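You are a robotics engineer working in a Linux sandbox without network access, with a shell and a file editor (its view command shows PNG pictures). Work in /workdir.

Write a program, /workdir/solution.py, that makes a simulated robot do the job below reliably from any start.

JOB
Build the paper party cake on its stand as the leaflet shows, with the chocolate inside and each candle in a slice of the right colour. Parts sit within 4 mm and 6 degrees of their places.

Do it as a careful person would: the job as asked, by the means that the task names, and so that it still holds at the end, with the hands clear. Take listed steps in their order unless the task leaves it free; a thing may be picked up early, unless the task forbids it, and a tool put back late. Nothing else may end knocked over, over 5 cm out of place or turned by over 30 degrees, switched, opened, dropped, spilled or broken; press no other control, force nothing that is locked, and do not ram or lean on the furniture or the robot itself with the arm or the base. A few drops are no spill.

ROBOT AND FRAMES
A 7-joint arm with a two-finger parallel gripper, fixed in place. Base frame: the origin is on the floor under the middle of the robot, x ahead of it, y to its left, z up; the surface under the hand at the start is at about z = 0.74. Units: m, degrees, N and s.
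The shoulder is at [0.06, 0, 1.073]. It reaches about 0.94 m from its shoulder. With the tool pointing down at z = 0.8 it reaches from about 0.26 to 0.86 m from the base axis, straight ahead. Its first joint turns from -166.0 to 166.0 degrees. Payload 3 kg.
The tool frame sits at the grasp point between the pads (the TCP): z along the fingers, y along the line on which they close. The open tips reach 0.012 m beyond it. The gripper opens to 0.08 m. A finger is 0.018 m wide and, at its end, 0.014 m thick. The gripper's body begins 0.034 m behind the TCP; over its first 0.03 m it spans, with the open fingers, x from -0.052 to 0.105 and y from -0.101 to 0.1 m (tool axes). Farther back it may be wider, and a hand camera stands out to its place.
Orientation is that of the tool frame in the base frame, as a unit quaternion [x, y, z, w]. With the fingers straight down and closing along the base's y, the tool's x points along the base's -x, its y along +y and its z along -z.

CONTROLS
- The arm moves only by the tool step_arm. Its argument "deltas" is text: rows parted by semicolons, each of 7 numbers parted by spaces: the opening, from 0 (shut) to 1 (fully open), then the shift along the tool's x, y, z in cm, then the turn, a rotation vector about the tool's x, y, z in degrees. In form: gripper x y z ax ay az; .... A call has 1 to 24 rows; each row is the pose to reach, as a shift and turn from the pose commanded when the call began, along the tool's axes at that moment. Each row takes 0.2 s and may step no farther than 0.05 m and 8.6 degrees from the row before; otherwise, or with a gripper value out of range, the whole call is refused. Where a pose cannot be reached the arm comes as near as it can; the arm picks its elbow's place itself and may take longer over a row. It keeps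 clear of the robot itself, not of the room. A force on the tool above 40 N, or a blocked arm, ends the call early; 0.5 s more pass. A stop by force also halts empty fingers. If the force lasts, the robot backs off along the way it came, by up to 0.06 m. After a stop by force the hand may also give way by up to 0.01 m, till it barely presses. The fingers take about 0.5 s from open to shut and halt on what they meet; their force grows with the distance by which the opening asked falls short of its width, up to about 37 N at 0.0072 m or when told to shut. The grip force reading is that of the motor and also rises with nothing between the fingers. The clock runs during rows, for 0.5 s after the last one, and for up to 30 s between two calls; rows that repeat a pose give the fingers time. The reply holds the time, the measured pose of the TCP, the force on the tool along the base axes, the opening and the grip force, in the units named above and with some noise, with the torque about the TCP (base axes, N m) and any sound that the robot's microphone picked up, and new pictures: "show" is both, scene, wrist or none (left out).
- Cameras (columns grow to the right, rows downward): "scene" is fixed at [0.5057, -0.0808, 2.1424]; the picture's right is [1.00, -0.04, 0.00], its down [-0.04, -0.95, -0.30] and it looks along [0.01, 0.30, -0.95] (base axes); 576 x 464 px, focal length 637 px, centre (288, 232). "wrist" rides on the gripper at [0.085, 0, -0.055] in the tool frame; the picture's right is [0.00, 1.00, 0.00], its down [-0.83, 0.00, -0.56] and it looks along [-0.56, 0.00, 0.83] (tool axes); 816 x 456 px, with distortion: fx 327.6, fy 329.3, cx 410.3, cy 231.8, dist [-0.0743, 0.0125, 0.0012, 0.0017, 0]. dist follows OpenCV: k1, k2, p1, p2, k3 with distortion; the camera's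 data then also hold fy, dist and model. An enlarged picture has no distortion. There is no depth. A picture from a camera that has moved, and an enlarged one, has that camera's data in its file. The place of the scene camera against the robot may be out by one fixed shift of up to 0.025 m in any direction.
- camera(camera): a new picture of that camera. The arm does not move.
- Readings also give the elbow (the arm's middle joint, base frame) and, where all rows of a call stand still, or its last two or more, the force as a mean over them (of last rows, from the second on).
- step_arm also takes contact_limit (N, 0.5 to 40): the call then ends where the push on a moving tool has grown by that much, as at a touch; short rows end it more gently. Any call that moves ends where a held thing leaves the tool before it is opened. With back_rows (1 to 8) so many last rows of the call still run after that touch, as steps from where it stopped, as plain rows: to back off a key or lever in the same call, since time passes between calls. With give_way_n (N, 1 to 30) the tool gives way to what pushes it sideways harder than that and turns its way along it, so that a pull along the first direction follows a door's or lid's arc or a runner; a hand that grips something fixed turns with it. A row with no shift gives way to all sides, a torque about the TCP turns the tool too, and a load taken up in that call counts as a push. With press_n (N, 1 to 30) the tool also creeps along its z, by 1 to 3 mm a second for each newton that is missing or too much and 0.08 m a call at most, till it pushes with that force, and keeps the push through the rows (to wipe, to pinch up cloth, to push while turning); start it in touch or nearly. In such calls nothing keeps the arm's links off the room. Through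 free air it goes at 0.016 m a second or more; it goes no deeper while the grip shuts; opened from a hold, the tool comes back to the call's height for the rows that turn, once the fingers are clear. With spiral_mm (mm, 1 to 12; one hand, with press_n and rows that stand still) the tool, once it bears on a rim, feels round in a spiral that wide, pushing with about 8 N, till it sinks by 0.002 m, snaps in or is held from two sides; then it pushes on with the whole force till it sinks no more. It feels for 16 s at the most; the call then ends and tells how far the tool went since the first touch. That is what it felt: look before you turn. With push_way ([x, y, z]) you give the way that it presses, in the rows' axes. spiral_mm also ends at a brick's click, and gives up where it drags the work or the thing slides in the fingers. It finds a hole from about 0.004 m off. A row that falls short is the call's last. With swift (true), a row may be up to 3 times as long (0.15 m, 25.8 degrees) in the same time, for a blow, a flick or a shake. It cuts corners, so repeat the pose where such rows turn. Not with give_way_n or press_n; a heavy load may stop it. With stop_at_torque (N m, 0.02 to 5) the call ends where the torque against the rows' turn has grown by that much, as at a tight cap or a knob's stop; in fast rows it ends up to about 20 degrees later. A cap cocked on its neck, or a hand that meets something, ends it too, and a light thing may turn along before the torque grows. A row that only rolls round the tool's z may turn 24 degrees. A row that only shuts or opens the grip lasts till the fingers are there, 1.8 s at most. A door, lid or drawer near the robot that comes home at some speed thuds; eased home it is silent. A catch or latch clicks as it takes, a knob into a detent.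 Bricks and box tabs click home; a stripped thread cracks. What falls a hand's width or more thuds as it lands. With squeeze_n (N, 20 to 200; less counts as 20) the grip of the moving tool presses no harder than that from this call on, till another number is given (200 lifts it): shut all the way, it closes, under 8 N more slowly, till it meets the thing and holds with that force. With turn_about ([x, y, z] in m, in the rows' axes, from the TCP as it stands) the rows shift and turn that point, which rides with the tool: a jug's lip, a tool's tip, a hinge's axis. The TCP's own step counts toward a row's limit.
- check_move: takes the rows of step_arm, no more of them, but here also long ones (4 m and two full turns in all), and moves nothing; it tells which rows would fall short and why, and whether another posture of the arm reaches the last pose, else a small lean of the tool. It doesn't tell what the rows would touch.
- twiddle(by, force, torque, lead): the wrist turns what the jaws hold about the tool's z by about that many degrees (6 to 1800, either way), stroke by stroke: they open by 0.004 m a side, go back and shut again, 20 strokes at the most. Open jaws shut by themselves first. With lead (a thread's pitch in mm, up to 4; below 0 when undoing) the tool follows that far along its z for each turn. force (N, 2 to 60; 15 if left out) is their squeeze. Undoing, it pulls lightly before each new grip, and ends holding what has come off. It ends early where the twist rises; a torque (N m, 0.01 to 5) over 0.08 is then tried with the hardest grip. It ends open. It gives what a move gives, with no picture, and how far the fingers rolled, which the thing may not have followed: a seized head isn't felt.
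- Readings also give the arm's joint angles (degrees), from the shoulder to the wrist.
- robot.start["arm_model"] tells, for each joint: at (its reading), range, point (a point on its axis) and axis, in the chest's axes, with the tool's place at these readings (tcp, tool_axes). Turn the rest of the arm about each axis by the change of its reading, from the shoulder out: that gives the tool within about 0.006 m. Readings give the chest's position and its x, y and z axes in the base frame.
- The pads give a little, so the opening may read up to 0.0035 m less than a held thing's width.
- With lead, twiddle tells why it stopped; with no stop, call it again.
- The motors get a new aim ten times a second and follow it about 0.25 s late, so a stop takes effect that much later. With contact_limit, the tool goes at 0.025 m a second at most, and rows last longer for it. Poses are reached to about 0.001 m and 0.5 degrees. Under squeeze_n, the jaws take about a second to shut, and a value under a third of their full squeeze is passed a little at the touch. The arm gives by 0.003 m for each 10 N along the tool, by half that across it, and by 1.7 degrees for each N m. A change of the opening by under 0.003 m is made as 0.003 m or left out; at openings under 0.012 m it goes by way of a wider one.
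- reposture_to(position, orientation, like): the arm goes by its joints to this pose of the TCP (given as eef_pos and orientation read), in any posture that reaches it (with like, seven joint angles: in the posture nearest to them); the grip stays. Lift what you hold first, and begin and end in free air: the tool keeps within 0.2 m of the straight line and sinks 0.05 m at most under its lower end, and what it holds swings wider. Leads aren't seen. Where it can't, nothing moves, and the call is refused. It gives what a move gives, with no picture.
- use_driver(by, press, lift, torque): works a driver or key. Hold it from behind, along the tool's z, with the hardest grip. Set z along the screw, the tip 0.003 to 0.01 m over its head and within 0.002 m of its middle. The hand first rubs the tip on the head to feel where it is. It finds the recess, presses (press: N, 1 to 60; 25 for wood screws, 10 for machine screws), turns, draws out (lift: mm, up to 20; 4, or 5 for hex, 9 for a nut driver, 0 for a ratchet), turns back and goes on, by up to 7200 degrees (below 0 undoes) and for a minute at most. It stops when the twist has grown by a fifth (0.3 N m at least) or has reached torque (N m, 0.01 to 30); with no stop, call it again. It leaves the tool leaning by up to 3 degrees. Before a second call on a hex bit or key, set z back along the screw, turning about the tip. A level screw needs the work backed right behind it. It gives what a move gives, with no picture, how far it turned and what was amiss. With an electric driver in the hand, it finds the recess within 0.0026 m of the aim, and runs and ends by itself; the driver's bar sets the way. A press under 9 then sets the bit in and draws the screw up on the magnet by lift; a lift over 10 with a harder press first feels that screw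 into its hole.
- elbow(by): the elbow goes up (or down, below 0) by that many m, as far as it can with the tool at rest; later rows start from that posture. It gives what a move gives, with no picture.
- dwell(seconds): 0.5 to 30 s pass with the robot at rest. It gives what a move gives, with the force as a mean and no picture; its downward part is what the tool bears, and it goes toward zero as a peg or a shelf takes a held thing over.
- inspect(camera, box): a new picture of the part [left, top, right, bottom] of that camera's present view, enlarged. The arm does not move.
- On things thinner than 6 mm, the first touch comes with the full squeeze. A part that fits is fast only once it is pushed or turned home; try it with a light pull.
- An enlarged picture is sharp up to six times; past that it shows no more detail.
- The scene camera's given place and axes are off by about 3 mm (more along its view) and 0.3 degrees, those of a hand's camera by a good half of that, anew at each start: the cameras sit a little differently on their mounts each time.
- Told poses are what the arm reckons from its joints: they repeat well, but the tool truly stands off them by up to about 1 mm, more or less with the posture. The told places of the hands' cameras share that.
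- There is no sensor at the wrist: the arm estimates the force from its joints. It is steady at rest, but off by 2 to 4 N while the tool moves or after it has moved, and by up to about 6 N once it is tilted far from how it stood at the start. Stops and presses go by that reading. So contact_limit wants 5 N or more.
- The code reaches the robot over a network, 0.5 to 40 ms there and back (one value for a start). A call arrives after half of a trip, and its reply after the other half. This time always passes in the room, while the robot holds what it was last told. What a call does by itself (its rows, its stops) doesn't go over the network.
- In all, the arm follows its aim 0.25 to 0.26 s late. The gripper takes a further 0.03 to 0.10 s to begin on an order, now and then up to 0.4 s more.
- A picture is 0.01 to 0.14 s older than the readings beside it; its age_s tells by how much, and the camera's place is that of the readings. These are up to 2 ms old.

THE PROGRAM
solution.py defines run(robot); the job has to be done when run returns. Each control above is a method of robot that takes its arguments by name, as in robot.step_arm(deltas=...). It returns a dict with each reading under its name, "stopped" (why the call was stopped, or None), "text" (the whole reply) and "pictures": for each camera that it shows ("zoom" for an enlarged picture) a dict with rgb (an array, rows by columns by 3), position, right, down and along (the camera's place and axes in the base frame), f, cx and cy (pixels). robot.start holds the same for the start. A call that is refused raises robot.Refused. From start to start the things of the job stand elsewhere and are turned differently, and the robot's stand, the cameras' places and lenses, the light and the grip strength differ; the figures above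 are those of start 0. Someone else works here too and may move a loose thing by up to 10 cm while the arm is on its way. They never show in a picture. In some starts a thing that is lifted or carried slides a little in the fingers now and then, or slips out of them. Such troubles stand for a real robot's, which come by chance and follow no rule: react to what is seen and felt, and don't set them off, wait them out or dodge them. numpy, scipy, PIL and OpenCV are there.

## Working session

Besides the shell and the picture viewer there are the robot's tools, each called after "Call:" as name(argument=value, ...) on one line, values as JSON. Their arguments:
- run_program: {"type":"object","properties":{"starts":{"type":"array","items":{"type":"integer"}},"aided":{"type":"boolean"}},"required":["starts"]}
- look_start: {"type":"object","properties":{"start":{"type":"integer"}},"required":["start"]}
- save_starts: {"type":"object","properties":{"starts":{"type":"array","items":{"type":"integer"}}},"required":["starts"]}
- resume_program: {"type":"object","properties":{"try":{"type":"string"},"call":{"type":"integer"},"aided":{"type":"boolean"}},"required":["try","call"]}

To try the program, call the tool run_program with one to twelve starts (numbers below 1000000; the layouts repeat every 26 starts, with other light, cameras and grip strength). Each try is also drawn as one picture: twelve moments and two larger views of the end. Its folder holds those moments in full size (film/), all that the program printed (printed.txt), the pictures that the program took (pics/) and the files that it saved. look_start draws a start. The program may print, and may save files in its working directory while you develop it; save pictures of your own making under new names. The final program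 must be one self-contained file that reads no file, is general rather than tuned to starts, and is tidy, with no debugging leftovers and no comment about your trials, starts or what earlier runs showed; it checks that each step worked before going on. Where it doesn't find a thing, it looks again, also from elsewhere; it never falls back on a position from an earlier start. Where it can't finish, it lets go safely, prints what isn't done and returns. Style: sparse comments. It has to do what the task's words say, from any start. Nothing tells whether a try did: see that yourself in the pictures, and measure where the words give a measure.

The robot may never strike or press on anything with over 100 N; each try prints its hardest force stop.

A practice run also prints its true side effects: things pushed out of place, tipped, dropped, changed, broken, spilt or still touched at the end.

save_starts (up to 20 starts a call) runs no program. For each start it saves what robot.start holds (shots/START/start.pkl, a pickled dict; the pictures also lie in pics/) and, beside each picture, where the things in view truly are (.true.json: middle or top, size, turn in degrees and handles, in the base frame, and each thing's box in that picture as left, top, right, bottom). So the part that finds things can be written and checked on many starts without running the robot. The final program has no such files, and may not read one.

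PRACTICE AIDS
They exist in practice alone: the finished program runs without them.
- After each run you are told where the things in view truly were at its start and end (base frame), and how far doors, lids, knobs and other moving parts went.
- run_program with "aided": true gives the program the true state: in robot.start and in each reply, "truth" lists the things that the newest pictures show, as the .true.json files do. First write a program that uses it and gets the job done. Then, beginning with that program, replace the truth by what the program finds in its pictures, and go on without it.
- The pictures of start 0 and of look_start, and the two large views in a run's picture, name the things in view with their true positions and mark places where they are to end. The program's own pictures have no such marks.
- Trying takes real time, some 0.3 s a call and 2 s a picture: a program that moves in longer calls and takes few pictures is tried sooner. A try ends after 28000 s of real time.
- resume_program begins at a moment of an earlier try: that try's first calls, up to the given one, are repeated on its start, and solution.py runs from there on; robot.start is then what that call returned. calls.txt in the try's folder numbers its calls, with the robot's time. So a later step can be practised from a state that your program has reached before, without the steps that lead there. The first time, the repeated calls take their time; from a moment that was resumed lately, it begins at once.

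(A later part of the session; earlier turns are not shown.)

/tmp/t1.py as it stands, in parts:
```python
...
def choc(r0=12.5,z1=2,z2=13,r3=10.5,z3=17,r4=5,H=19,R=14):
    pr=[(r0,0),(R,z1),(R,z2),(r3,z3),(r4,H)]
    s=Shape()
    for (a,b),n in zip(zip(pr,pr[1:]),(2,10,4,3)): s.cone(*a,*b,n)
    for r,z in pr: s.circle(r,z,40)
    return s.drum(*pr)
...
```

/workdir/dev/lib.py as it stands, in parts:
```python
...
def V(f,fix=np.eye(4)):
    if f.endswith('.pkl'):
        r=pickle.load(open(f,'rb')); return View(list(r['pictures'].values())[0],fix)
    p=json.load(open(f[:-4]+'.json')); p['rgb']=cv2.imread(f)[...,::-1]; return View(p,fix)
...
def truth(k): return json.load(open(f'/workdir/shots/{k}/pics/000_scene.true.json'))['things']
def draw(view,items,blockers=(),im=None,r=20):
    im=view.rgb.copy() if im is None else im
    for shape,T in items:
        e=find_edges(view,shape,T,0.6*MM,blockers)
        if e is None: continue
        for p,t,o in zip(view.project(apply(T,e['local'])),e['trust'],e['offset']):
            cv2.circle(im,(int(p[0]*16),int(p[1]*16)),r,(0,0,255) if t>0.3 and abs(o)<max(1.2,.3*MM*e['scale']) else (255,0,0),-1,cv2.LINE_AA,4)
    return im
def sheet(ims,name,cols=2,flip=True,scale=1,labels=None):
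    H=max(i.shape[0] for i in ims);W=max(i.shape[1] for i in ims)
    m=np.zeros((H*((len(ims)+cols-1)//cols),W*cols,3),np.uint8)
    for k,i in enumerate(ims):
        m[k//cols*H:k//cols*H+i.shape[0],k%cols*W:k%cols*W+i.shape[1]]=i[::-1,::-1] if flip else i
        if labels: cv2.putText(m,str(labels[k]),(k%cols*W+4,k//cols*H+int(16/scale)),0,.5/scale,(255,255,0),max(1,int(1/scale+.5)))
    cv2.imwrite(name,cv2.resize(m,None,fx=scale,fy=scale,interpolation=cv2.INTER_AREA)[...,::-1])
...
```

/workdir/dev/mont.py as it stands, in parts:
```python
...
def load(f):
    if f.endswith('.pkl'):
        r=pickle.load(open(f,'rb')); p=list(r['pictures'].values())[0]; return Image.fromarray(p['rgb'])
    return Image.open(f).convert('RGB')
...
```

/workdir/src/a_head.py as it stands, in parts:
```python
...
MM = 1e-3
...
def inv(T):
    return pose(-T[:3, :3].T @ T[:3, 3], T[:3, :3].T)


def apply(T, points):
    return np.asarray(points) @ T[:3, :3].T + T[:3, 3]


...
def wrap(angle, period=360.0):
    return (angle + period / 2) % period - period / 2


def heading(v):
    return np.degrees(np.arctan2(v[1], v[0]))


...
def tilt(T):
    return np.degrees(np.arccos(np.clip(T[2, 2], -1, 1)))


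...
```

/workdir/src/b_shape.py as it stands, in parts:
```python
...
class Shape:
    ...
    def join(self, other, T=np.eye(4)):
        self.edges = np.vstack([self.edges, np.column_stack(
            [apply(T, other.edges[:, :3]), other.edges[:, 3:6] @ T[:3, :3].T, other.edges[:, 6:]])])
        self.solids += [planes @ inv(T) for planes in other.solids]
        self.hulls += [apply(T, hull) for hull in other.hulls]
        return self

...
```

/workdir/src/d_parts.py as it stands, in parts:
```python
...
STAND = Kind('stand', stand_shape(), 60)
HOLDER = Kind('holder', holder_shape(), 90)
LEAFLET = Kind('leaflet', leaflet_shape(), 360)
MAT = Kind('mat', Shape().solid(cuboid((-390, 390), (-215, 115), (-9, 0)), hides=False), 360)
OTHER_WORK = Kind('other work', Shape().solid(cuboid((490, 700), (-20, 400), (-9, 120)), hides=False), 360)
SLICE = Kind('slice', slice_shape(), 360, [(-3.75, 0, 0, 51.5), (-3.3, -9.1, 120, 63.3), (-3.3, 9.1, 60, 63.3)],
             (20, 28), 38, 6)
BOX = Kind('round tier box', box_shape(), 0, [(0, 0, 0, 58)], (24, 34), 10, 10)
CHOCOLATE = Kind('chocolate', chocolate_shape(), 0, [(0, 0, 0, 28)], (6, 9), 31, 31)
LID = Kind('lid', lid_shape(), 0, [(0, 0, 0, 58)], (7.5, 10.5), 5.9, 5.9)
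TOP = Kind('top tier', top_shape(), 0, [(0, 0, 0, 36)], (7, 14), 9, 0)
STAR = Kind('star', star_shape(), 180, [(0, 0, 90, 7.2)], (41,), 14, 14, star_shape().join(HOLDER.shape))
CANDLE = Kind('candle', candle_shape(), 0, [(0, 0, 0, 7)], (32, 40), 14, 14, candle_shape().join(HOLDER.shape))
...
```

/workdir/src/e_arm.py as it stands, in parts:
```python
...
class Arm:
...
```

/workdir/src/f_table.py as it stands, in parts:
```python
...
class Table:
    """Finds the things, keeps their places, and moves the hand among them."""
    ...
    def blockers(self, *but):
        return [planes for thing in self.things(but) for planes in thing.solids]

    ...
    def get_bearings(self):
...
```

Call:
run_program(starts=[1,3,4,5,6,7,8,9,10,11,12,13])

```text
start 1: the program ran to its end; ended at 49 s after 39 calls; force stops 0; side effects: none; picture: runs/011_start1/film.png
truly, at the start (base frame, m): cake slice box middle [0.487, 0.515, 0.768], turned -45.0 degrees; paper candle middle [0.693, 0.304, 0.782], turned -45.0 degrees; cake slice box middle [0.217, 0.447, 0.768], turned -168.0 degrees; paper candle middle [0.725, 0.272, 0.782], turned -45.0 degrees; cake slice box middle [0.27, 0.552, 0.768], turned 69.0 degrees; paper candle middle [0.686, 0.233, 0.782], turned -45.0 degrees; cake slice box middle [0.427, 0.455, 0.768], turned -45.0 degrees; paper candle middle [0.757, 0.24, 0.782], turned -45.0 degrees; cake slice box middle [0.317, 0.378, 0.768], turned -139.0 degrees; paper candle middle [0.654, 0.265, 0.782], turned -45.0 degrees; cake slice box middle [0.484, 0.67, 0.759], turned -170.0 degrees; paper candle middle [0.718, 0.202, 0.782], turned -45.0 degrees; round tier box middle [0.344, 0.305, 0.771], turned 43.0 degrees; foil-wrapped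 chocolate middle [0.783, 0.214, 0.758], turned 76.0 degrees; round tier lid middle [0.701, 0.095, 0.761], turned 3.0 degrees; small top tier middle [0.619, 0.062, 0.761], turned 14.0 degrees
truly, at the end (base frame, m): cake slice box middle [0.487, 0.515, 0.768], turned -45.0 degrees; paper candle middle [0.693, 0.304, 0.782], turned -45.0 degrees; cake slice box middle [0.217, 0.447, 0.768], turned -168.0 degrees; paper candle middle [0.725, 0.272, 0.782], turned -45.0 degrees; cake slice box middle [0.27, 0.552, 0.768], turned 69.0 degrees; paper candle middle [0.686, 0.233, 0.782], turned -45.0 degrees; cake slice box middle [0.427, 0.455, 0.768], turned -45.0 degrees; paper candle middle [0.757, 0.24, 0.782], turned -45.0 degrees; cake slice box middle [0.317, 0.378, 0.768], turned -139.0 degrees; paper candle middle [0.654, 0.265, 0.782], turned -45.0 degrees; cake slice box middle [0.484, 0.67, 0.759], turned -170.0 degrees; paper candle middle [0.718, 0.202, 0.782], turned -45.0 degrees; round tier box middle [0.344, 0.305, 0.771], turned 43.0 degrees; foil-wrapped chocolate middle [0.783, 0.214, 0.758], turned 76.0 degrees; round tier lid middle [0.701, 0.095, 0.761], turned 3.0 degrees; small top tier middle [0.619, 0.062, 0.761], turned 14.0 degrees
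fix [-1.4274 -1.082   0.73  ] [-0.3374  0.2193 -0.5849] stand [0.5519 0.3678 0.7856] -44.387906980264596 gains [0.96   0.984  1.0629]
leaflet [ 0.0137  0.1411 -0.0107]
missing [] calls 39 cpu 6.435328735

start 3: the program ran to its end; ended at 49 s after 41 calls; force stops 0; side effects: none; picture: runs/011_start3/film.png
truly, at the start (base frame, m): cake slice box middle [0.416, 0.586, 0.768], turned -45.0 degrees; paper candle middle [0.622, 0.375, 0.782], turned -45.0 degrees; cake slice box middle [0.26, 0.448, 0.768], turned 152.0 degrees; paper candle middle [0.654, 0.343, 0.782], turned -45.0 degrees; cake slice box middle [0.216, 0.739, 0.766], turned -29.0 degrees; paper candle middle [0.615, 0.304, 0.782], turned -45.0 degrees; cake slice box middle [0.322, 0.332, 0.768], turned 41.0 degrees; paper candle middle [0.686, 0.311, 0.782], turned -45.0 degrees; cake slice box middle [0.188, 0.541, 0.768], turned -147.0 degrees; paper candle middle [0.583, 0.336, 0.782], turned -45.0 degrees; cake slice box middle [0.255, 0.623, 0.768], turned -153.0 degrees; paper candle middle [0.647, 0.272, 0.782], turned -45.0 degrees; round tier box middle [0.673, 0.43, 0.767], turned 61.0 degrees; foil-wrapped chocolate middle [0.742, 0.255, 0.758], turned -45.0 degrees; round tier lid middle [0.578, 0.098, 0.761], turned -61.0 degrees; small top tier middle [0.596, 0.21, 0.761], turned -51.0 degrees
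truly, at the end (base frame, m): cake slice box middle [0.416, 0.586, 0.768], turned -45.0 degrees; paper candle middle [0.622, 0.375, 0.782], turned -45.0 degrees; cake slice box middle [0.26, 0.448, 0.768], turned 152.0 degrees; paper candle middle [0.654, 0.343, 0.782], turned -45.0 degrees; cake slice box middle [0.216, 0.739, 0.766], turned -29.0 degrees; cake slice box middle [0.322, 0.332, 0.768], turned 41.0 degrees; paper candle middle [0.686, 0.311, 0.782], turned -45.0 degrees; cake slice box middle [0.188, 0.541, 0.768], turned -147.0 degrees; paper candle middle [0.583, 0.336, 0.782], turned -45.0 degrees; cake slice box middle [0.255, 0.623, 0.768], turned -153.0 degrees; round tier box middle [0.673, 0.43, 0.767], turned 61.0 degrees; foil-wrapped chocolate middle [0.742, 0.255, 0.758], turned -45.0 degrees; round tier lid middle [0.578, 0.098, 0.761], turned -61.0 degrees; small top tier middle [0.596, 0.21, 0.761], turned -51.0 degrees; star topper middle [0.697, 0.209, 0.783], turned -45.0 degrees; cake stand middle [0.481, 0.438, 0.77], turned -45.0 degrees
fix [ 0.2489  0.9828 -0.5855] [ 0.0354 -0.1203 -0.1394] stand [0.4809 0.4376 0.7856] -44.92004519742451 gains [0.9636 1.0058 1.032 ]
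leaflet [-0.0287  0.1862 -0.0108]
missing [] calls 41 cpu 6.727709281

start 4: the program ran to its end; ended at 49 s after 39 calls; force stops 0; side effects: none; picture: runs/011_start4/film.png
truly, at the start (base frame, m): cake slice box middle [0.452, 0.621, 0.768], turned -45.0 degrees; paper candle middle [0.658, 0.41, 0.782], turned -45.0 degrees; cake slice box middle [0.282, 0.653, 0.768], turned -153.0 degrees; paper candle middle [0.689, 0.378, 0.782], turned -45.0 degrees; cake slice box middle [0.301, 0.82, 0.767], turned -26.0 degrees; paper candle middle [0.651, 0.339, 0.782], turned -45.0 degrees; cake slice box middle [0.382, 0.394, 0.768], turned -45.0 degrees; paper candle middle [0.721, 0.346, 0.782], turned -45.0 degrees; cake slice box middle [0.235, 0.519, 0.768], turned 36.0 degrees; paper candle middle [0.619, 0.371, 0.782], turned -45.0 degrees; cake slice box middle [0.416, 0.713, 0.768], turned 126.0 degrees; paper candle middle [0.682, 0.308, 0.782], turned -45.0 degrees; round tier box middle [0.451, 0.276, 0.771], turned 109.0 degrees; foil-wrapped chocolate middle [0.778, 0.29, 0.758], turned -45.0 degrees; round tier lid middle [0.629, 0.206, 0.761], turned 13.0 degrees; small top tier middle [0.82, 0.161, 0.752], turned -42.0 degrees
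truly, at the end (base frame, m): cake slice box middle [0.452, 0.621, 0.768], turned -45.0 degrees; paper candle middle [0.658, 0.41, 0.782], turned -45.0 degrees; cake slice box middle [0.282, 0.653, 0.768], turned -153.0 degrees; paper candle middle [0.689, 0.378, 0.782], turned -45.0 degrees; cake slice box middle [0.301, 0.82, 0.767], turned -26.0 degrees; paper candle middle [0.651, 0.339, 0.782], turned -45.0 degrees; cake slice box middle [0.382, 0.394, 0.768], turned -45.0 degrees; paper candle middle [0.721, 0.346, 0.782], turned -45.0 degrees; cake slice box middle [0.235, 0.519, 0.768], turned 36.0 degrees; paper candle middle [0.619, 0.371, 0.782], turned -45.0 degrees; cake slice box middle [0.416, 0.713, 0.768], turned 126.0 degrees; paper candle middle [0.682, 0.308, 0.782], turned -45.0 degrees; round tier box middle [0.451, 0.276, 0.771], turned 109.0 degrees; foil-wrapped chocolate middle [0.778, 0.29, 0.758], turned -45.0 degrees; round tier lid middle [0.629, 0.206, 0.761], turned 13.0 degrees; small top tier middle [0.82, 0.161, 0.752], turned -42.0 degrees
fix [-0.711  -0.9235  1.2186] [-0.0812  0.066  -0.2506] stand [0.5158 0.4732 0.7849] -44.8927813414259 gains [1.0274 0.9946 0.98  ]
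leaflet [ 0.0802  0.1948 -0.0055]
missing [] calls 39 cpu 7.114564596999999

start 5: the program ran to its end; ended at 48 s after 44 calls; force stops 0; side effects: none; picture: runs/011_start5/film.png
truly, at the start (base frame, m): cake slice box middle [0.487, 0.657, 0.768], turned -45.0 degrees; paper candle middle [0.693, 0.445, 0.782], turned -45.0 degrees; cake slice box middle [0.329, 0.461, 0.768], turned 76.0 degrees; paper candle middle [0.725, 0.414, 0.782], turned -45.0 degrees; cake slice box middle [0.212, 0.639, 0.768], turned 62.0 degrees; paper candle middle [0.686, 0.375, 0.782], turned -45.0 degrees; cake slice box middle [0.427, 0.597, 0.768], turned -45.0 degrees; paper candle middle [0.757, 0.382, 0.782], turned -45.0 degrees; cake slice box middle [0.374, 0.688, 0.768], turned -127.0 degrees; paper candle middle [0.654, 0.407, 0.782], turned -45.0 degrees; cake slice box middle [0.472, 0.763, 0.767], turned 31.0 degrees; paper candle middle [0.718, 0.343, 0.782], turned -45.0 degrees; round tier box middle [0.465, 0.344, 0.771], turned -165.0 degrees; foil-wrapped chocolate middle [0.781, 0.343, 0.758], turned -175.0 degrees; round tier lid middle [0.805, 0.191, 0.758], turned 81.0 degrees; small top tier middle [0.669, 0.298, 0.761], turned -67.0 degrees
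truly, at the end (base frame, m): cake slice box middle [0.487, 0.657, 0.768], turned -45.0 degrees; paper candle middle [0.693, 0.445, 0.782], turned -45.0 degrees; cake slice box middle [0.329, 0.461, 0.768], turned 76.0 degrees; paper candle middle [0.725, 0.414, 0.782], turned -45.0 degrees; cake slice box middle [0.212, 0.639, 0.768], turned 62.0 degrees; paper candle middle [0.686, 0.375, 0.782], turned -45.0 degrees; cake slice box middle [0.427, 0.597, 0.768], turned -45.0 degrees; paper candle middle [0.757, 0.382, 0.782], turned -45.0 degrees; cake slice box middle [0.374, 0.688, 0.768], turned -127.0 degrees; paper candle middle [0.654, 0.407, 0.782], turned -45.0 degrees; cake slice box middle [0.472, 0.763, 0.767], turned 31.0 degrees; paper candle middle [0.718, 0.343, 0.782], turned -45.0 degrees; round tier box middle [0.465, 0.344, 0.771], turned -165.0 degrees; foil-wrapped chocolate middle [0.781, 0.343, 0.758], turned -175.0 degrees; round tier lid middle [0.805, 0.191, 0.758], turned 81.0 degrees; small top tier middle [0.669, 0.298, 0.761], turned -67.0 degrees
fix [-2.3019 -3.0356  0.9846] [-0.231   0.2332 -0.1932] stand [0.5517 0.5084 0.7855] -44.62700218087368 gains [0.9609 1.0004 1.0415]
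leaflet [ 0.0305  0.1746 -0.004 ]
missing [] calls 44 cpu 7.106835257999999

start 6: the program ran to its end; ended at 49 s after 39 calls; force stops 0; side effects: none; picture: runs/011_start6/film.png
truly, at the start (base frame, m): cake slice box middle [0.491, 0.58, 0.759], turned -35.0 degrees; paper candle middle [0.728, 0.198, 0.782], turned -45.0 degrees; cake slice box middle [0.399, 0.413, 0.768], turned -45.0 degrees; paper candle middle [0.76, 0.166, 0.782], turned -45.0 degrees; cake slice box middle [0.294, 0.435, 0.768], turned 129.0 degrees; paper candle middle [0.721, 0.127, 0.782], turned -45.0 degrees; cake slice box middle [0.524, 0.055, 0.768], turned 160.0 degrees; paper candle middle [0.792, 0.134, 0.782], turned -45.0 degrees; cake slice box middle [0.362, 0.238, 0.768], turned -23.0 degrees; paper candle middle [0.689, 0.159, 0.782], turned -45.0 degrees; cake slice box middle [0.43, 0.497, 0.768], turned 67.0 degrees; paper candle middle [0.753, 0.095, 0.782], turned -45.0 degrees; round tier box middle [0.669, 0.091, 0.771], turned -144.0 degrees; foil-wrapped chocolate middle [0.911, 0.058, 0.758], turned -8.0 degrees; round tier lid middle [0.654, -0.011, 0.761], turned 63.0 degrees; small top tier middle [0.834, -0.018, 0.761], turned 152.0 degrees
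truly, at the end (base frame, m): cake slice box middle [0.491, 0.58, 0.759], turned -35.0 degrees; paper candle middle [0.728, 0.198, 0.782], turned -45.0 degrees; cake slice box middle [0.399, 0.413, 0.768], turned -45.0 degrees; paper candle middle [0.76, 0.166, 0.782], turned -45.0 degrees; cake slice box middle [0.294, 0.435, 0.768], turned 129.0 degrees; paper candle middle [0.721, 0.127, 0.782], turned -45.0 degrees; cake slice box middle [0.524, 0.055, 0.768], turned 160.0 degrees; paper candle middle [0.792, 0.134, 0.782], turned -45.0 degrees; cake slice box middle [0.362, 0.238, 0.768], turned -23.0 degrees; paper candle middle [0.689, 0.159, 0.782], turned -45.0 degrees; cake slice box middle [0.43, 0.497, 0.768], turned 67.0 degrees; paper candle middle [0.753, 0.095, 0.782], turned -45.0 degrees; round tier box middle [0.669, 0.091, 0.771], turned -144.0 degrees; foil-wrapped chocolate middle [0.911, 0.058, 0.758], turned -8.0 degrees; round tier lid middle [0.654, -0.011, 0.761], turned 63.0 degrees; small top tier middle [0.834, -0.018, 0.761], turned 152.0 degrees
fix [-1.5684  1.0098  0.9366] [-0.1057  0.1588 -0.5791] stand [0.587  0.2608 0.786 ] -44.56202137871379 gains [0.9617 0.9813 1.0643]
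leaflet [-0.0021  0.168  -0.01  ]
missing [] calls 39 cpu 6.915930105

start 7: the program ran to its end; ended at 48 s after 39 calls; force stops 0; side effects: none; picture: runs/011_start7/film.png
truly, at the start (base frame, m): cake slice box middle [0.487, 0.445, 0.768], turned -45.0 degrees; paper candle middle [0.693, 0.233, 0.782], turned -45.0 degrees; cake slice box middle [0.268, 0.437, 0.768], turned 84.0 degrees; paper candle middle [0.725, 0.202, 0.782], turned -45.0 degrees; cake slice box middle [0.333, 0.524, 0.768], turned 175.0 degrees; paper candle middle [0.686, 0.163, 0.782], turned -45.0 degrees; cake slice box middle [0.427, 0.384, 0.768], turned -45.0 degrees; paper candle middle [0.757, 0.17, 0.782], turned -45.0 degrees; cake slice box middle [0.238, 0.34, 0.768], turned 135.0 degrees; paper candle middle [0.654, 0.194, 0.782], turned -45.0 degrees; cake slice box middle [0.524, 0.589, 0.759], turned -11.0 degrees; paper candle middle [0.718, 0.131, 0.782], turned -45.0 degrees; round tier box middle [0.384, 0.248, 0.771], turned 56.0 degrees; foil-wrapped chocolate middle [0.826, 0.119, 0.758], turned -164.0 degrees; round tier lid middle [0.733, -0.006, 0.761], turned -129.0 degrees; small top tier middle [0.645, -0.059, 0.761], turned -78.0 degrees
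truly, at the end (base frame, m): cake slice box middle [0.487, 0.445, 0.768], turned -45.0 degrees; paper candle middle [0.693, 0.233, 0.782], turned -45.0 degrees; cake slice box middle [0.268, 0.437, 0.768], turned 84.0 degrees; paper candle middle [0.725, 0.202, 0.782], turned -45.0 degrees; cake slice box middle [0.333, 0.524, 0.768], turned 175.0 degrees; paper candle middle [0.686, 0.163, 0.782], turned -45.0 degrees; cake slice box middle [0.427, 0.384, 0.768], turned -45.0 degrees; paper candle middle [0.757, 0.17, 0.782], turned -45.0 degrees; cake slice box middle [0.238, 0.34, 0.768], turned 135.0 degrees; paper candle middle [0.654, 0.194, 0.782], turned -45.0 degrees; cake slice box middle [0.524, 0.589, 0.759], turned -11.0 degrees; paper candle middle [0.718, 0.131, 0.782], turned -45.0 degrees; round tier box middle [0.384, 0.248, 0.771], turned 56.0 degrees; foil-wrapped chocolate middle [0.826, 0.119, 0.758], turned -164.0 degrees; round tier lid middle [0.733, -0.006, 0.761], turned -129.0 degrees; small top tier middle [0.645, -0.059, 0.761], turned -78.0 degrees
fix [ 2.0523 -2.2495 -0.1591] [-0.0544 -0.0375 -0.0974] stand [0.5502 0.2979 0.7857] -44.992790312257824 gains [0.9459 0.9938 1.0678]
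leaflet [ 0.0758  0.1668 -0.0097]
missing [] calls 39 cpu 6.464428565

start 8: the program ran to its end; ended at 49 s after 39 calls; force stops 0; side effects: none; picture: runs/011_start8/film.png
truly, at the start (base frame, m): cake slice box middle [0.487, 0.586, 0.768], turned -45.0 degrees; paper candle middle [0.693, 0.375, 0.782], turned -45.0 degrees; cake slice box middle [0.363, 0.59, 0.768], turned -45.0 degrees; paper candle middle [0.725, 0.343, 0.782], turned -45.0 degrees; cake slice box middle [0.286, 0.729, 0.768], turned 168.0 degrees; paper candle middle [0.686, 0.304, 0.782], turned -45.0 degrees; cake slice box middle [0.406, 0.33, 0.768], turned 148.0 degrees; paper candle middle [0.757, 0.311, 0.782], turned -45.0 degrees; cake slice box middle [0.298, 0.506, 0.768], turned -78.0 degrees; paper candle middle [0.654, 0.336, 0.782], turned -45.0 degrees; cake slice box middle [0.423, 0.65, 0.768], turned -45.0 degrees; paper candle middle [0.718, 0.272, 0.782], turned -45.0 degrees; round tier box middle [0.551, 0.228, 0.771], turned -119.0 degrees; foil-wrapped chocolate middle [0.853, 0.25, 0.758], turned 133.0 degrees; round tier lid middle [0.711, 0.051, 0.761], turned 78.0 degrees; small top tier middle [0.817, 0.293, 0.761], turned 67.0 degrees
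truly, at the end (base frame, m): cake slice box middle [0.487, 0.586, 0.768], turned -45.0 degrees; paper candle middle [0.693, 0.375, 0.782], turned -45.0 degrees; cake slice box middle [0.363, 0.59, 0.768], turned -45.0 degrees; cake slice box middle [0.286, 0.729, 0.768], turned 168.0 degrees; cake slice box middle [0.406, 0.33, 0.768], turned 148.0 degrees; cake slice box middle [0.298, 0.506, 0.768], turned -78.0 degrees; paper candle middle [0.654, 0.336, 0.782], turned -45.0 degrees; cake slice box middle [0.423, 0.65, 0.768], turned -45.0 degrees; round tier box middle [0.551, 0.228, 0.771], turned -119.0 degrees; foil-wrapped chocolate middle [0.853, 0.25, 0.758], turned 133.0 degrees; round tier lid middle [0.711, 0.051, 0.761], turned 78.0 degrees; small top tier middle [0.817, 0.293, 0.761], turned 67.0 degrees; star topper middle [0.767, 0.209, 0.783], turned -45.0 degrees; cake stand middle [0.552, 0.438, 0.77], turned -45.0 degrees; cake project board middle [0.516, 0.403, 0.751], turned -45.0 degrees
fix [ 1.4534 -0.5509 -2.9343] [0.1672 0.0171 0.1098] stand [0.5513 0.4374 0.7845] -45.06366963658067 gains [0.9946 1.0004 1.005 ]
leaflet [-0.0586  0.2192 -0.0103]
missing [] calls 39 cpu 6.976133984

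start 9: the program ran to its end; ended at 50 s after 39 calls; force stops 0; side effects: none; picture: runs/011_start9/film.png
truly, at the start (base frame, m): cake slice box middle [0.479, 0.63, 0.764], turned 132.0 degrees; paper candle middle [0.622, 0.375, 0.782], turned -45.0 degrees; cake slice box middle [0.273, 0.381, 0.768], turned -126.0 degrees; paper candle middle [0.654, 0.343, 0.782], turned -45.0 degrees; cake slice box middle [0.168, 0.652, 0.768], turned 64.0 degrees; paper candle middle [0.615, 0.304, 0.782], turned -45.0 degrees; cake slice box middle [0.365, 0.307, 0.768], turned 31.0 degrees; paper candle middle [0.686, 0.311, 0.782], turned -45.0 degrees; cake slice box middle [0.189, 0.481, 0.768], turned 24.0 degrees; paper candle middle [0.583, 0.336, 0.782], turned -45.0 degrees; cake slice box middle [0.397, 0.684, 0.768], turned -21.0 degrees; paper candle middle [0.647, 0.272, 0.782], turned -45.0 degrees; round tier box middle [0.484, 0.238, 0.771], turned -126.0 degrees; foil-wrapped chocolate middle [0.742, 0.255, 0.758], turned -45.0 degrees; round tier lid middle [0.617, 0.192, 0.761], turned 76.0 degrees; small top tier middle [0.75, 0.192, 0.761], turned -133.0 degrees
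truly, at the end (base frame, m): cake slice box middle [0.479, 0.63, 0.764], turned 132.0 degrees; paper candle middle [0.622, 0.375, 0.782], turned -45.0 degrees; cake slice box middle [0.273, 0.381, 0.768], turned -126.0 degrees; paper candle middle [0.654, 0.343, 0.782], turned -45.0 degrees; cake slice box middle [0.168, 0.652, 0.768], turned 64.0 degrees; paper candle middle [0.615, 0.304, 0.782], turned -45.0 degrees; cake slice box middle [0.365, 0.307, 0.768], turned 31.0 degrees; paper candle middle [0.686, 0.311, 0.782], turned -45.0 degrees; cake slice box middle [0.189, 0.481, 0.768], turned 24.0 degrees; paper candle middle [0.583, 0.336, 0.782], turned -45.0 degrees; cake slice box middle [0.397, 0.684, 0.768], turned -21.0 degrees; paper candle middle [0.647, 0.272, 0.782], turned -45.0 degrees; round tier box middle [0.484, 0.238, 0.771], turned -126.0 degrees; foil-wrapped chocolate middle [0.742, 0.255, 0.758], turned -45.0 degrees; round tier lid middle [0.617, 0.192, 0.761], turned 76.0 degrees; small top tier middle [0.75, 0.192, 0.761], turned -133.0 degrees
fix [-0.9005  0.1976  1.6945] [ 0.1795  0.0608 -0.1051] stand [0.481  0.4373 0.7856] -44.89337967347468 gains [0.957  1.0008 1.0456]
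leaflet [ 0.0593  0.2094 -0.0049]
missing [] calls 39 cpu 7.601954527000001

start 10: the program ran to its end; ended at 51 s after 44 calls; force stops 0; side effects: none; picture: runs/011_start10/film.png
truly, at the start (base frame, m): cake slice box middle [0.408, 0.231, 0.768], turned -51.0 degrees; paper candle middle [0.693, 0.233, 0.782], turned -45.0 degrees; cake slice box middle [0.333, 0.475, 0.768], turned -146.0 degrees; paper candle middle [0.725, 0.202, 0.782], turned -45.0 degrees; cake slice box middle [0.333, 0.596, 0.768], turned 136.0 degrees; paper candle middle [0.686, 0.163, 0.782], turned -45.0 degrees; cake slice box middle [0.448, 0.147, 0.768], turned -132.0 degrees; paper candle middle [0.757, 0.17, 0.782], turned -45.0 degrees; cake slice box middle [0.301, 0.308, 0.768], turned -87.0 degrees; paper candle middle [0.654, 0.194, 0.782], turned -45.0 degrees; cake slice box middle [0.423, 0.508, 0.768], turned -45.0 degrees; paper candle middle [0.718, 0.131, 0.782], turned -45.0 degrees; round tier box middle [0.742, 0.291, 0.767], turned 63.0 degrees; foil-wrapped chocolate middle [0.85, 0.116, 0.758], turned -145.0 degrees; round tier lid middle [0.635, 0.023, 0.761], turned 152.0 degrees; small top tier middle [0.77, -0.088, 0.752], turned -140.0 degrees
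truly, at the end (base frame, m): cake slice box middle [0.408, 0.231, 0.768], turned -51.0 degrees; paper candle middle [0.693, 0.233, 0.782], turned -45.0 degrees; cake slice box middle [0.333, 0.475, 0.768], turned -146.0 degrees; paper candle middle [0.725, 0.202, 0.782], turned -45.0 degrees; cake slice box middle [0.333, 0.596, 0.768], turned 136.0 degrees; paper candle middle [0.686, 0.163, 0.782], turned -45.0 degrees; cake slice box middle [0.448, 0.147, 0.768], turned -132.0 degrees; paper candle middle [0.757, 0.17, 0.782], turned -45.0 degrees; cake slice box middle [0.301, 0.308, 0.768], turned -87.0 degrees; paper candle middle [0.654, 0.194, 0.782], turned -45.0 degrees; cake slice box middle [0.423, 0.508, 0.768], turned -45.0 degrees; paper candle middle [0.718, 0.131, 0.782], turned -45.0 degrees; round tier box middle [0.742, 0.291, 0.767], turned 63.0 degrees; foil-wrapped chocolate middle [0.85, 0.116, 0.758], turned -145.0 degrees; round tier lid middle [0.635, 0.023, 0.761], turned 152.0 degrees; small top tier middle [0.77, -0.088, 0.752], turned -140.0 degrees
fix [-0.3423  1.2639  2.6042] [-0.0038  0.0265 -0.1866] stand [0.5508 0.2967 0.7861] -44.87405591723511 gains [1.0013 0.9978 1.0012]
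leaflet [-0.0866  0.185  -0.0092]
missing [] calls 44 cpu 7.887310119

start 11: the program ran to its end; ended at 47 s after 40 calls; force stops 0; side effects: none; picture: runs/011_start11/film.png
truly, at the start (base frame, m): cake slice box middle [0.45, 0.297, 0.768], turned -61.0 degrees; paper candle middle [0.764, 0.304, 0.782], turned -45.0 degrees; cake slice box middle [0.472, 0.559, 0.768], turned -148.0 degrees; paper candle middle [0.795, 0.272, 0.782], turned -45.0 degrees; cake slice box middle [0.368, 0.637, 0.768], turned 75.0 degrees; paper candle middle [0.757, 0.233, 0.782], turned -45.0 degrees; cake slice box middle [0.382, 0.372, 0.768], turned 51.0 degrees; paper candle middle [0.827, 0.24, 0.782], turned -45.0 degrees; cake slice box middle [0.351, 0.497, 0.768], turned 80.0 degrees; paper candle middle [0.725, 0.265, 0.782], turned -45.0 degrees; cake slice box middle [0.535, 0.637, 0.766], turned 46.0 degrees; paper candle middle [0.788, 0.202, 0.782], turned -45.0 degrees; round tier box middle [0.552, 0.217, 0.771], turned -141.0 degrees; foil-wrapped chocolate middle [0.884, 0.184, 0.758], turned -45.0 degrees; round tier lid middle [0.651, 0.074, 0.761], turned -20.0 degrees; small top tier middle [0.926, 0.147, 0.761], turned 37.0 degrees
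truly, at the end (base frame, m): cake slice box middle [0.45, 0.297, 0.768], turned -61.0 degrees; paper candle middle [0.764, 0.304, 0.782], turned -45.0 degrees; cake slice box middle [0.472, 0.559, 0.768], turned -148.0 degrees; paper candle middle [0.795, 0.272, 0.782], turned -45.0 degrees; cake slice box middle [0.368, 0.637, 0.768], turned 75.0 degrees; paper candle middle [0.757, 0.233, 0.782], turned -45.0 degrees; cake slice box middle [0.382, 0.372, 0.768], turned 51.0 degrees; paper candle middle [0.827, 0.24, 0.782], turned -45.0 degrees; cake slice box middle [0.351, 0.497, 0.768], turned 80.0 degrees; paper candle middle [0.725, 0.265, 0.782], turned -45.0 degrees; cake slice box middle [0.535, 0.637, 0.766], turned 46.0 degrees; paper candle middle [0.788, 0.202, 0.782], turned -45.0 degrees; round tier box middle [0.552, 0.217, 0.771], turned -141.0 degrees; foil-wrapped chocolate middle [0.884, 0.184, 0.758], turned -45.0 degrees; round tier lid middle [0.651, 0.074, 0.761], turned -20.0 degrees; small top tier middle [0.926, 0.147, 0.761], turned 37.0 degrees
fix [-0.9638 -1.2186 -2.4604] [-0.1876  0.3361 -0.3827] stand [0.6227 0.3683 0.7848] -44.43653496628516 gains [0.948  0.988  1.0726]
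leaflet [ 0.0554  0.1868 -0.0125]
missing [] calls 40 cpu 7.333703089

start 12: the program ran to its end; ended at 60 s after 51 calls; force stops 0; side effects: none; picture: runs/011_start12/film.png
truly, at the start (base frame, m): cake slice box middle [0.487, 0.515, 0.768], turned -45.0 degrees; paper candle middle [0.693, 0.304, 0.782], turned -45.0 degrees; cake slice box middle [0.3, 0.49, 0.768], turned 148.0 degrees; paper candle middle [0.725, 0.272, 0.782], turned -45.0 degrees; cake slice box middle [0.377, 0.72, 0.766], turned -12.0 degrees; paper candle middle [0.686, 0.233, 0.782], turned -45.0 degrees; cake slice box middle [0.427, 0.455, 0.768], turned -45.0 degrees; paper candle middle [0.757, 0.24, 0.782], turned -45.0 degrees; cake slice box middle [0.407, 0.265, 0.768], turned 20.0 degrees; paper candle middle [0.654, 0.265, 0.782], turned -45.0 degrees; cake slice box middle [0.423, 0.579, 0.768], turned -45.0 degrees; paper candle middle [0.718, 0.202, 0.782], turned -45.0 degrees; round tier box middle [0.762, 0.315, 0.771], turned -78.0 degrees; foil-wrapped chocolate middle [0.782, 0.201, 0.758], turned 51.0 degrees; round tier lid middle [0.725, 0.083, 0.761], turned -89.0 degrees; small top tier middle [0.684, 0.001, 0.761], turned 174.0 degrees
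truly, at the end (base frame, m): cake slice box middle [0.487, 0.515, 0.768], turned -45.0 degrees; paper candle middle [0.693, 0.304, 0.782], turned -45.0 degrees; cake slice box middle [0.3, 0.49, 0.768], turned 148.0 degrees; paper candle middle [0.725, 0.272, 0.782], turned -45.0 degrees; cake slice box middle [0.377, 0.72, 0.766], turned -12.0 degrees; paper candle middle [0.686, 0.233, 0.782], turned -45.0 degrees; cake slice box middle [0.427, 0.455, 0.768], turned -45.0 degrees; paper candle middle [0.757, 0.24, 0.782], turned -45.0 degrees; cake slice box middle [0.407, 0.265, 0.768], turned 20.0 degrees; paper candle middle [0.654, 0.265, 0.782], turned -45.0 degrees; cake slice box middle [0.423, 0.579, 0.768], turned -45.0 degrees; paper candle middle [0.718, 0.202, 0.782], turned -45.0 degrees; round tier box middle [0.762, 0.315, 0.771], turned -78.0 degrees; foil-wrapped chocolate middle [0.782, 0.201, 0.758], turned 51.0 degrees; round tier lid middle [0.725, 0.083, 0.761], turned -89.0 degrees; small top tier middle [0.684, 0.001, 0.761], turned 174.0 degrees
fix [-1.462   0.0763 -0.4984] [-0.0566  0.0631 -0.0682] stand [0.552  0.368  0.7851] -44.96529690756151 gains [0.9845 0.999  1.017 ]
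leaflet [ 0.0511  0.1824 -0.0108]
missing [] calls 51 cpu 7.803020951

start 13: the program ran to its end; ended at 48 s after 39 calls; force stops 0; side effects: none; picture: runs/011_start13/film.png
truly, at the start (base frame, m): cake slice box middle [0.487, 0.515, 0.768], turned -45.0 degrees; paper candle middle [0.693, 0.304, 0.782], turned -45.0 degrees; cake slice box middle [0.363, 0.519, 0.768], turned -45.0 degrees; paper candle middle [0.725, 0.272, 0.782], turned -45.0 degrees; cake slice box middle [0.344, 0.7, 0.768], turned -48.0 degrees; paper candle middle [0.686, 0.233, 0.782], turned -45.0 degrees; cake slice box middle [0.427, 0.455, 0.768], turned -45.0 degrees; paper candle middle [0.757, 0.24, 0.782], turned -45.0 degrees; cake slice box middle [0.334, 0.456, 0.768], turned 133.0 degrees; paper candle middle [0.654, 0.265, 0.782], turned -45.0 degrees; cake slice box middle [0.423, 0.579, 0.768], turned -45.0 degrees; paper candle middle [0.718, 0.202, 0.782], turned -45.0 degrees; round tier box middle [0.346, 0.337, 0.771], turned -33.0 degrees; foil-wrapped chocolate middle [0.775, 0.214, 0.758], turned 134.0 degrees; round tier lid middle [0.724, 0.054, 0.761], turned 136.0 degrees; small top tier middle [0.577, 0.076, 0.761], turned -145.0 degrees
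truly, at the end (base frame, m): cake slice box middle [0.487, 0.515, 0.768], turned -45.0 degrees; paper candle middle [0.693, 0.304, 0.782], turned -45.0 degrees; cake slice box middle [0.363, 0.519, 0.768], turned -45.0 degrees; paper candle middle [0.725, 0.272, 0.782], turned -45.0 degrees; cake slice box middle [0.344, 0.7, 0.768], turned -48.0 degrees; paper candle middle [0.686, 0.233, 0.782], turned -45.0 degrees; cake slice box middle [0.427, 0.455, 0.768], turned -45.0 degrees; paper candle middle [0.757, 0.24, 0.782], turned -45.0 degrees; cake slice box middle [0.334, 0.456, 0.768], turned 133.0 degrees; paper candle middle [0.654, 0.265, 0.782], turned -45.0 degrees; cake slice box middle [0.423, 0.579, 0.768], turned -45.0 degrees; paper candle middle [0.718, 0.202, 0.782], turned -45.0 degrees; round tier box middle [0.346, 0.337, 0.771], turned -33.0 degrees; foil-wrapped chocolate middle [0.775, 0.214, 0.758], turned 134.0 degrees; round tier lid middle [0.724, 0.054, 0.761], turned 136.0 degrees; small top tier middle [0.577, 0.076, 0.761], turned -145.0 degrees
fix [ 2.9363 -1.462  -1.2228] [ 0.0969 -0.4905  0.7593] stand [0.552  0.3688 0.785 ] -45.8953462877956 gains [0.9513 0.9978 1.0562]
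leaflet [ 0.0785  0.1481 -0.0066]
missing [] calls 39 cpu 6.927419111
```

```bash
cd /workdir && cat >> dev/lib.py <<'E'
class Ended(Exception): pass
class Replay:
    """gives back the recorded replies in order"""
    class Refused(Exception): pass
    def __init__(s,d):
        L=pickle.load(open(d+'/log.pkl','rb')); s.start=L['start']; s.log=L['log']; s.k=0
    def reply(s,k):
        r=dict(s.log[k][2])
        if r.get('pictures'): r['pictures']={c:dict(p,rgb=cv2.imdecode(p['rgb'],1)) for c,p in r['pictures'].items()}
        return r
    def __getattr__(s,name):
        def f(**kw):
            if s.k>=len(s.log) or s.log[s.k][0]!=name: raise Ended(f'call {s.k} {name}')
            s.k+=1; return s.reply(s.k-1)
        return f
NAMES={'cake slice box':'slice','paper candle':'candle','round tier box':'round tier box','foil-wrapped chocolate':'chocolate','round tier lid':'lid','small top tier':'top tier'}
KINDS={k.name:k for k in (STAND,HOLDER,LEAFLET,MAT,OTHER_WORK,SLICE,BOX,CHOCOLATE,LID,TOP,STAR,CANDLE)}
def middle(kind,T):
    c=kind.shape.corners; return apply(T,(c.min(0)+c.max(0))/2)
def rundir(k,pat='01[0-2]'): return sorted(glob.glob(f'/workdir/runs/{pat}_start{k}'))[-1]
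E
cat > /tmp/t5.py <<'E'
exec(open('/workdir/dev/lib.py').read())
for k in map(int,sys.argv[1:]):
    W=pickle.load(open(rundir(k)+'/world.pkl','rb')); out=[]
    for t in truth(k):
        if t['name'] not in NAMES: continue
        kind=KINDS[NAMES[t['name']]]
        T,c=min(((T,c) for n,c,T in W['things'] if n==kind.name and T is not None),key=lambda x:np.linalg.norm(middle(kind,x[0])-t['centre']))
        e=(middle(kind,T)-t['centre'])/MM; dy=wrap(heading(T[:3,0])-t['yaw']+90) if kind is SLICE else 0
        if np.linalg.norm(e)>2 or abs(tilt(T)-t['tilt'])>1.5 or abs(dy)>1.5 or t['tilt']>2: out.append(f"{c} {kind.name} e={e.round(1)} tilt {tilt(T):.0f}/{t['tilt']} yaw {dy:.1f}")
    print(k,*out,sep=' | ')
    L=pickle.load(open(rundir(k)+'/log.pkl','rb'))['log']
    if '-' : print('    j3 max',max(abs(r['joint angles'][2]) for n,kw,r in L if 'joint angles' in r),[n for n,kw,r in L if n=='elbow'],''.join(c[0] for n,c,T in sorted((x for x in W['things'] if x[0]=='candle'),key=lambda x:tuple(np.round(apply(inv(W['things'][1][2]),x[2][:3,3])[:2]*50)))))
E
python3 /tmp/t5.py 0 1 2 3 4 5 6 7 8 9 10 11 12 13
```

```text
0 | brown slice e=[ 1.4 -1.2  0.8] tilt 0/0 yaw 0.7 | pink slice e=[ 0.6 -2.1  0.5] tilt 0/0 yaw 0.2 | blue candle e=[-0.  -2.1  0.6] tilt 0/0 yaw 0.0 | teal round tier box e=[ 2.5 -1.1 -0.1] tilt 1/0 yaw 0.0 | gold chocolate e=[ 2.3  0.3 -0.9] tilt 28/27 yaw 0.0
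    j3 max 21.8 [] bbbggg
1 | brown slice e=[-0.6 -2.6 -0.5] tilt 0/0 yaw 1.1 | pink slice e=[-1.4 -2.8  0.4] tilt 0/0 yaw -0.1 | pink slice e=[ 0.6 -2.3  1. ] tilt 0/0 yaw 0.6 | brown slice e=[-1.4  2.7 -0.4] tilt 0/0 yaw 0.7 | pink top tier e=[ 1.7 -0.6  1.1] tilt 0/0 yaw 0.0
    j3 max 37.1 [] bbbggg
2 | pink slice e=[1.1 1.  1.7] tilt 0/0 yaw 0.0 | gold chocolate e=[ 2.4  4.5 -3.2] tilt 2/0 yaw 0.0 | white lid e=[ 1.2  1.6 -0.1] tilt 16/16 yaw 0.0
    j3 max 48.5 ['elbow'] bbbggg
3 | pink slice e=[ 0.  -1.   1.3] tilt 14/15 yaw -0.5 | brown slice e=[ 0.4 -1.1  1.8] tilt 1/0 yaw -0.2 | pink slice e=[ 0.5 -1.9  1.2] tilt 0/0 yaw -0.4 | teal round tier box e=[-2.9 -2.2  4. ] tilt 19/18 yaw 0.0
    j3 max 15.9 [] bbbggg
4 | pink slice e=[-1.  -1.3  0.7] tilt 17/17 yaw -1.1
    j3 max 18.5 [] bbgbgg
5 | brown slice e=[ 0.1 -2.3  0.2] tilt 0/0 yaw 0.6 | pink slice e=[ 0.1 -3.4  1. ] tilt 0/0 yaw 0.0 | brown slice e=[-0.6 -1.8  0.9] tilt 1/0 yaw 0.5 | gold candle e=[-33.   30.9   0.8] tilt 1/0 yaw 0.0 | pink slice e=[-1.5 -2.3  1.2] tilt 1/0 yaw 0.1 | blue candle e=[-0.6 -1.9  1. ] tilt 0/0 yaw 0.0 | brown slice e=[-0.6  0.1 -0.7] tilt 15/15 yaw 0.9 | gold chocolate e=[1.9 1.  0.5] tilt 1/0 yaw 0.0 | white lid e=[ 0.8 -0.1 -0.1] tilt 14/15 yaw 0.0
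    j3 max 34.2 ['elbow'] bbbggg
6 | brown slice e=[-1.6 -2.3  1.1] tilt 1/0 yaw 0.5 | pink slice e=[-1.  -3.8  1.5] tilt 0/0 yaw 0.2 | pink slice e=[ 0.4 -2.2  1.4] tilt 0/0 yaw 0.5 | blue candle e=[-0.2 -1.4  1.5] tilt 0/0 yaw 0.0 | brown slice e=[-1.9 -1.2  0.8] tilt 0/0 yaw -0.0 | gold chocolate e=[ 4.2  0.8 -1.6] tilt 2/0 yaw 0.0
    j3 max 23.5 [] bbbggg
7 | brown slice e=[-1.5  1.3  0.6] tilt 0/0 yaw -0.3 | brown slice e=[-1.3  0.7  1.6] tilt 0/0 yaw 0.2 | pink slice e=[-1.6  0.6  1.6] tilt 1/0 yaw -0.4 | gold chocolate e=[ 2.8  1.8 -3.2] tilt 1/0 yaw 0.0 | white lid e=[-1.4  1.7  0.4] tilt 0/0 yaw 0.0
    j3 max 32.4 [] bbbggg
8 | pink slice e=[-0.1 -1.3 -0.4] tilt 13/13 yaw -1.2 | gold chocolate e=[ 3.5  0.2 -4.4] tilt 1/0 yaw 0.0
    j3 max 23.7 [] bbbggg
9 | pink slice e=[-0.  -2.1  1.5] tilt 13/13 yaw -0.5 | brown slice e=[ 0.7 -1.7  1. ] tilt 0/0 yaw 0.0 | brown slice e=[ 0.4 -1.7  1.2] tilt 0/0 yaw 0.2 | pink slice e=[ 0.2 -2.4  1.1] tilt 0/0 yaw 0.6
    j3 max 14.4 [] bbbggg
10 | pink slice e=[-0.6 -0.7  1.8] tilt 0/0 yaw 0.2 | blue candle e=[-1.5 -0.1  1.4] tilt 0/0 yaw 0.0 | gold candle e=[-1.6 -0.6  1.1] tilt 0/0 yaw 0.0 | pink slice e=[-2.2 -1.3  1.4] tilt 0/0 yaw 0.1 | blue candle e=[-1.4 -0.6  1.5] tilt 0/0 yaw 0.0 | gold candle e=[-1.7 -0.3  1.1] tilt 0/0 yaw 0.0 | gold candle e=[-1.5 -0.3  1.3] tilt 0/0 yaw 0.0 | teal round tier box e=[0.2 0.7 0.8] tilt 17/17 yaw 0.0 | gold chocolate e=[ 2.4  1.  -1.8] tilt 2/0 yaw 0.0
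    j3 max 45.3 ['elbow'] bbbggg
11 | pink slice e=[-0.4 -2.2  0.5] tilt 0/0 yaw 0.4 | brown slice e=[ 0.3  2.3 -1.6] tilt 11/11 yaw 0.6 | teal round tier box e=[ 1.9  0.8 -0.2] tilt 1/0 yaw 0.0 | pink top tier e=[ 1.6  2.6 -0.6] tilt 0/0 yaw 0.0
    j3 max 18.5 [] bbbggg
12 | pink slice e=[ 0.2  0.2 -0.3] tilt 15/15 yaw 2.3
    j3 max 37.6 ['elbow'] bbbggg
13 | pink slice e=[2.9 1.2 0.3] tilt 0/0 yaw -0.7 | blue candle e=[ 2.3 -0.2  0.4] tilt 0/0 yaw 0.0 | brown slice e=[ 3.5  2.5 -0.4] tilt 0/0 yaw -0.8 | pink slice e=[2.6 0.9 0.4] tilt 0/0 yaw -0.8 | brown slice e=[ 2.1  2.1 -0. ] tilt 0/0 yaw -0.8 | pink slice e=[2.4 2.2 0.4] tilt 0/0 yaw -0.9 | brown slice e=[ 4.4  1.9 -0.5] tilt 0/0 yaw -0.8 | teal round tier box e=[ 0.3  3.2 -0.1] tilt 0/0 yaw 0.0 | pink top tier e=[-0.5  2.4  0.3] tilt 0/0 yaw 0.0
    j3 max 37.4 [] bbbggg
```

```bash
cd /workdir && cat > /tmp/t6.py <<'E'
exec(open('/workdir/dev/lib.py').read())
rec=[]
loc=Table.locate
def L(self,kind,view,spot):
    r=loc(self,kind,view,spot); rec.append((K,kind,view,r[0],r[1],list(self.blockers()),apply(inv(self.mat.T),spot))); return r
Table.locate=L
out={}
for K in range(14):
    tb=Table(Arm(Replay(rundir(K)))); tb.get_bearings()
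    groups={}
    for r in rec:
        if r[0]==K: groups.setdefault(id(r[2]),[]).append(r)
    print(K,' '.join('/'.join(f'{r[1].name[:4]}{int(r[4]*100)}' for r in g) for g in groups.values()))
    if K==5: sheet([draw(g[0][2],[(r[1].housed or r[1].shape,r[3]) for r in [max(g,key=lambda r:r[4])]]) for g in groups.values() if g[0][1] is CHOCOLATE],'/tmp/m0.png',3,scale=.6)
    t=[t for t in truth(K) if 'choc' in t['name']][0]
    r=max((r for r in rec if r[0]==K and r[1] is CHOCOLATE),key=lambda r:r[4]); r[2].blurs={}; out[K]=(r[2].__dict__,r[3],t)
    rec.clear()
pickle.dump(out,open('/tmp/choc.pkl','wb'))
E
time python3 /tmp/t6.py
```

```text
0 slic32/top 93 lid93 cand91 cand93 cand90 choc31/star94/cand46 choc72/star17/cand22 choc34/star33/cand93 choc32/star30/cand90 choc42/star33/cand92 slic90/top 22 slic94/top 24 slic95 slic91 slic87 roun90 slic94/top 25
1 slic19/top 84 lid93 cand80 cand82 cand82 choc30/star83/cand42 choc65/star32/cand82 choc61/star26/cand42 choc32/star34/cand85 choc22/star32/cand86 slic86/top 23 slic86/top 17 slic84/top 22 slic83 slic81 roun87 slic88
2 slic31/top 90 lid90 cand90 cand78 cand78 choc37/star90/cand47 choc88/star17/cand22 choc37/star34/cand86 choc50/star35/cand87 choc39/star35/cand92 roun96 slic91/top 20 slic89 slic89 slic93 slic88/top 20 slic96/top 18
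3 slic35/top 94 lid96 cand94 cand92 cand91 choc37/star95/cand48 choc73/star18/cand24 choc31/star31/cand95 choc36/star34/cand92 choc44/star31/cand94 roun8 roun19 slic96/top 14 slic97/top 45 slic92 slic96 slic84 roun80 slic92/top 28
4 slic23/top 88 lid89 cand90 cand87 cand89 choc33/star90/cand45 choc66/star17/cand20 choc39/star32/cand87 choc39/star27/cand90 choc44/star24/cand87 roun94 slic95/top 24 slic94/top 25 slic87 slic85 slic85/top 26 slic89
5 slic17/top 83 lid88 cand84 cand82 cand82 choc33/star80/cand44 choc51/star16/cand28 choc53/star28/cand44 choc41/star31/cand82 choc40/star27/cand81 choc41/star31/cand78 choc40/star28/cand82 slic89/top 23 slic85/top 22 slic87/top 28 slic82 slic88 choc61/star25/cand80 choc68/star26/cand37 roun89 slic85
6 slic16/top 85 lid90 cand81 cand72 cand73 choc34/star85/cand43 choc88/star13/cand18 choc28/star33/cand83 choc43/star33/cand82 choc35/star32/cand86 roun83 slic85/top 23 slic89/top 25 slic86 slic86 slic83 slic90/top 22
7 slic27/top 93 lid97 cand88 cand86 cand85 choc19/star94/cand48 choc85/star13/cand20 choc27/star30/cand88 choc29/star34/cand92 choc34/star37/cand94 slic91/top 23 slic92/top 22 slic93 slic89 roun95 slic91/top 21 slic88
8 slic23/top 95 lid96 cand93 cand95 cand90 choc24/star96/cand47 choc89/star16/cand22 choc36/star35/cand95 choc39/star35/cand95 choc34/star33/cand94 roun96 slic97/top 23 slic97/top 31 slic95 slic96 slic99 slic86/top 25
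9 slic18/top 90 lid95 cand93 cand90 cand93 choc73/star93/cand47 choc71/star16/cand24 choc39/star34/cand92 choc33/star32/cand94 choc45/star33/cand92 roun92 slic95/top 31 slic98/top 23 slic92 slic98 slic91/top 22 slic97
10 slic14/top 93 lid95 cand92 cand88 cand85 choc30/star94/cand49 choc89/star14/cand17 choc25/star38/cand90 choc36/star38/cand93 choc29/star43/cand97 roun82 slic97/top 27 slic98/top 20 slic25/top 27 slic91 slic94 slic96 roun15 roun6 roun77 slic91/top 23
11 slic21/top 84 lid77 cand79 cand76 cand79 choc30/star82/cand42 choc62/star14/cand13 choc19/star30/cand84 choc30/star35/cand84 choc30/star21/cand83 slic88/top 20 slic87/top 22 slic85 slic87 roun16 roun84 slic79/top 22 slic85
12 slic21/top 94 lid96 cand90 cand93 cand89 choc31/star93/cand46 choc74/star19/cand23 choc33/star37/cand89 choc25/star37/cand93 choc26/star36/cand93 roun9 roun94 slic95/top 26 slic98/top 11 slic93 slic93 slic90 roun14 roun10 slic95/top 23 roun16 roun83 roun90
13 slic30/top 92 lid96 cand90 cand89 cand89 choc34/star91/cand45 choc78/star23/cand52 choc32/star33/cand90 choc24/star37/cand90 choc78/star31/cand91 slic94/top 21 slic93/top 24 slic91 slic89 slic90 roun92 slic86/top 30
real	1m27.872s
user	1m27.551s
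sys	0m0.678s
```

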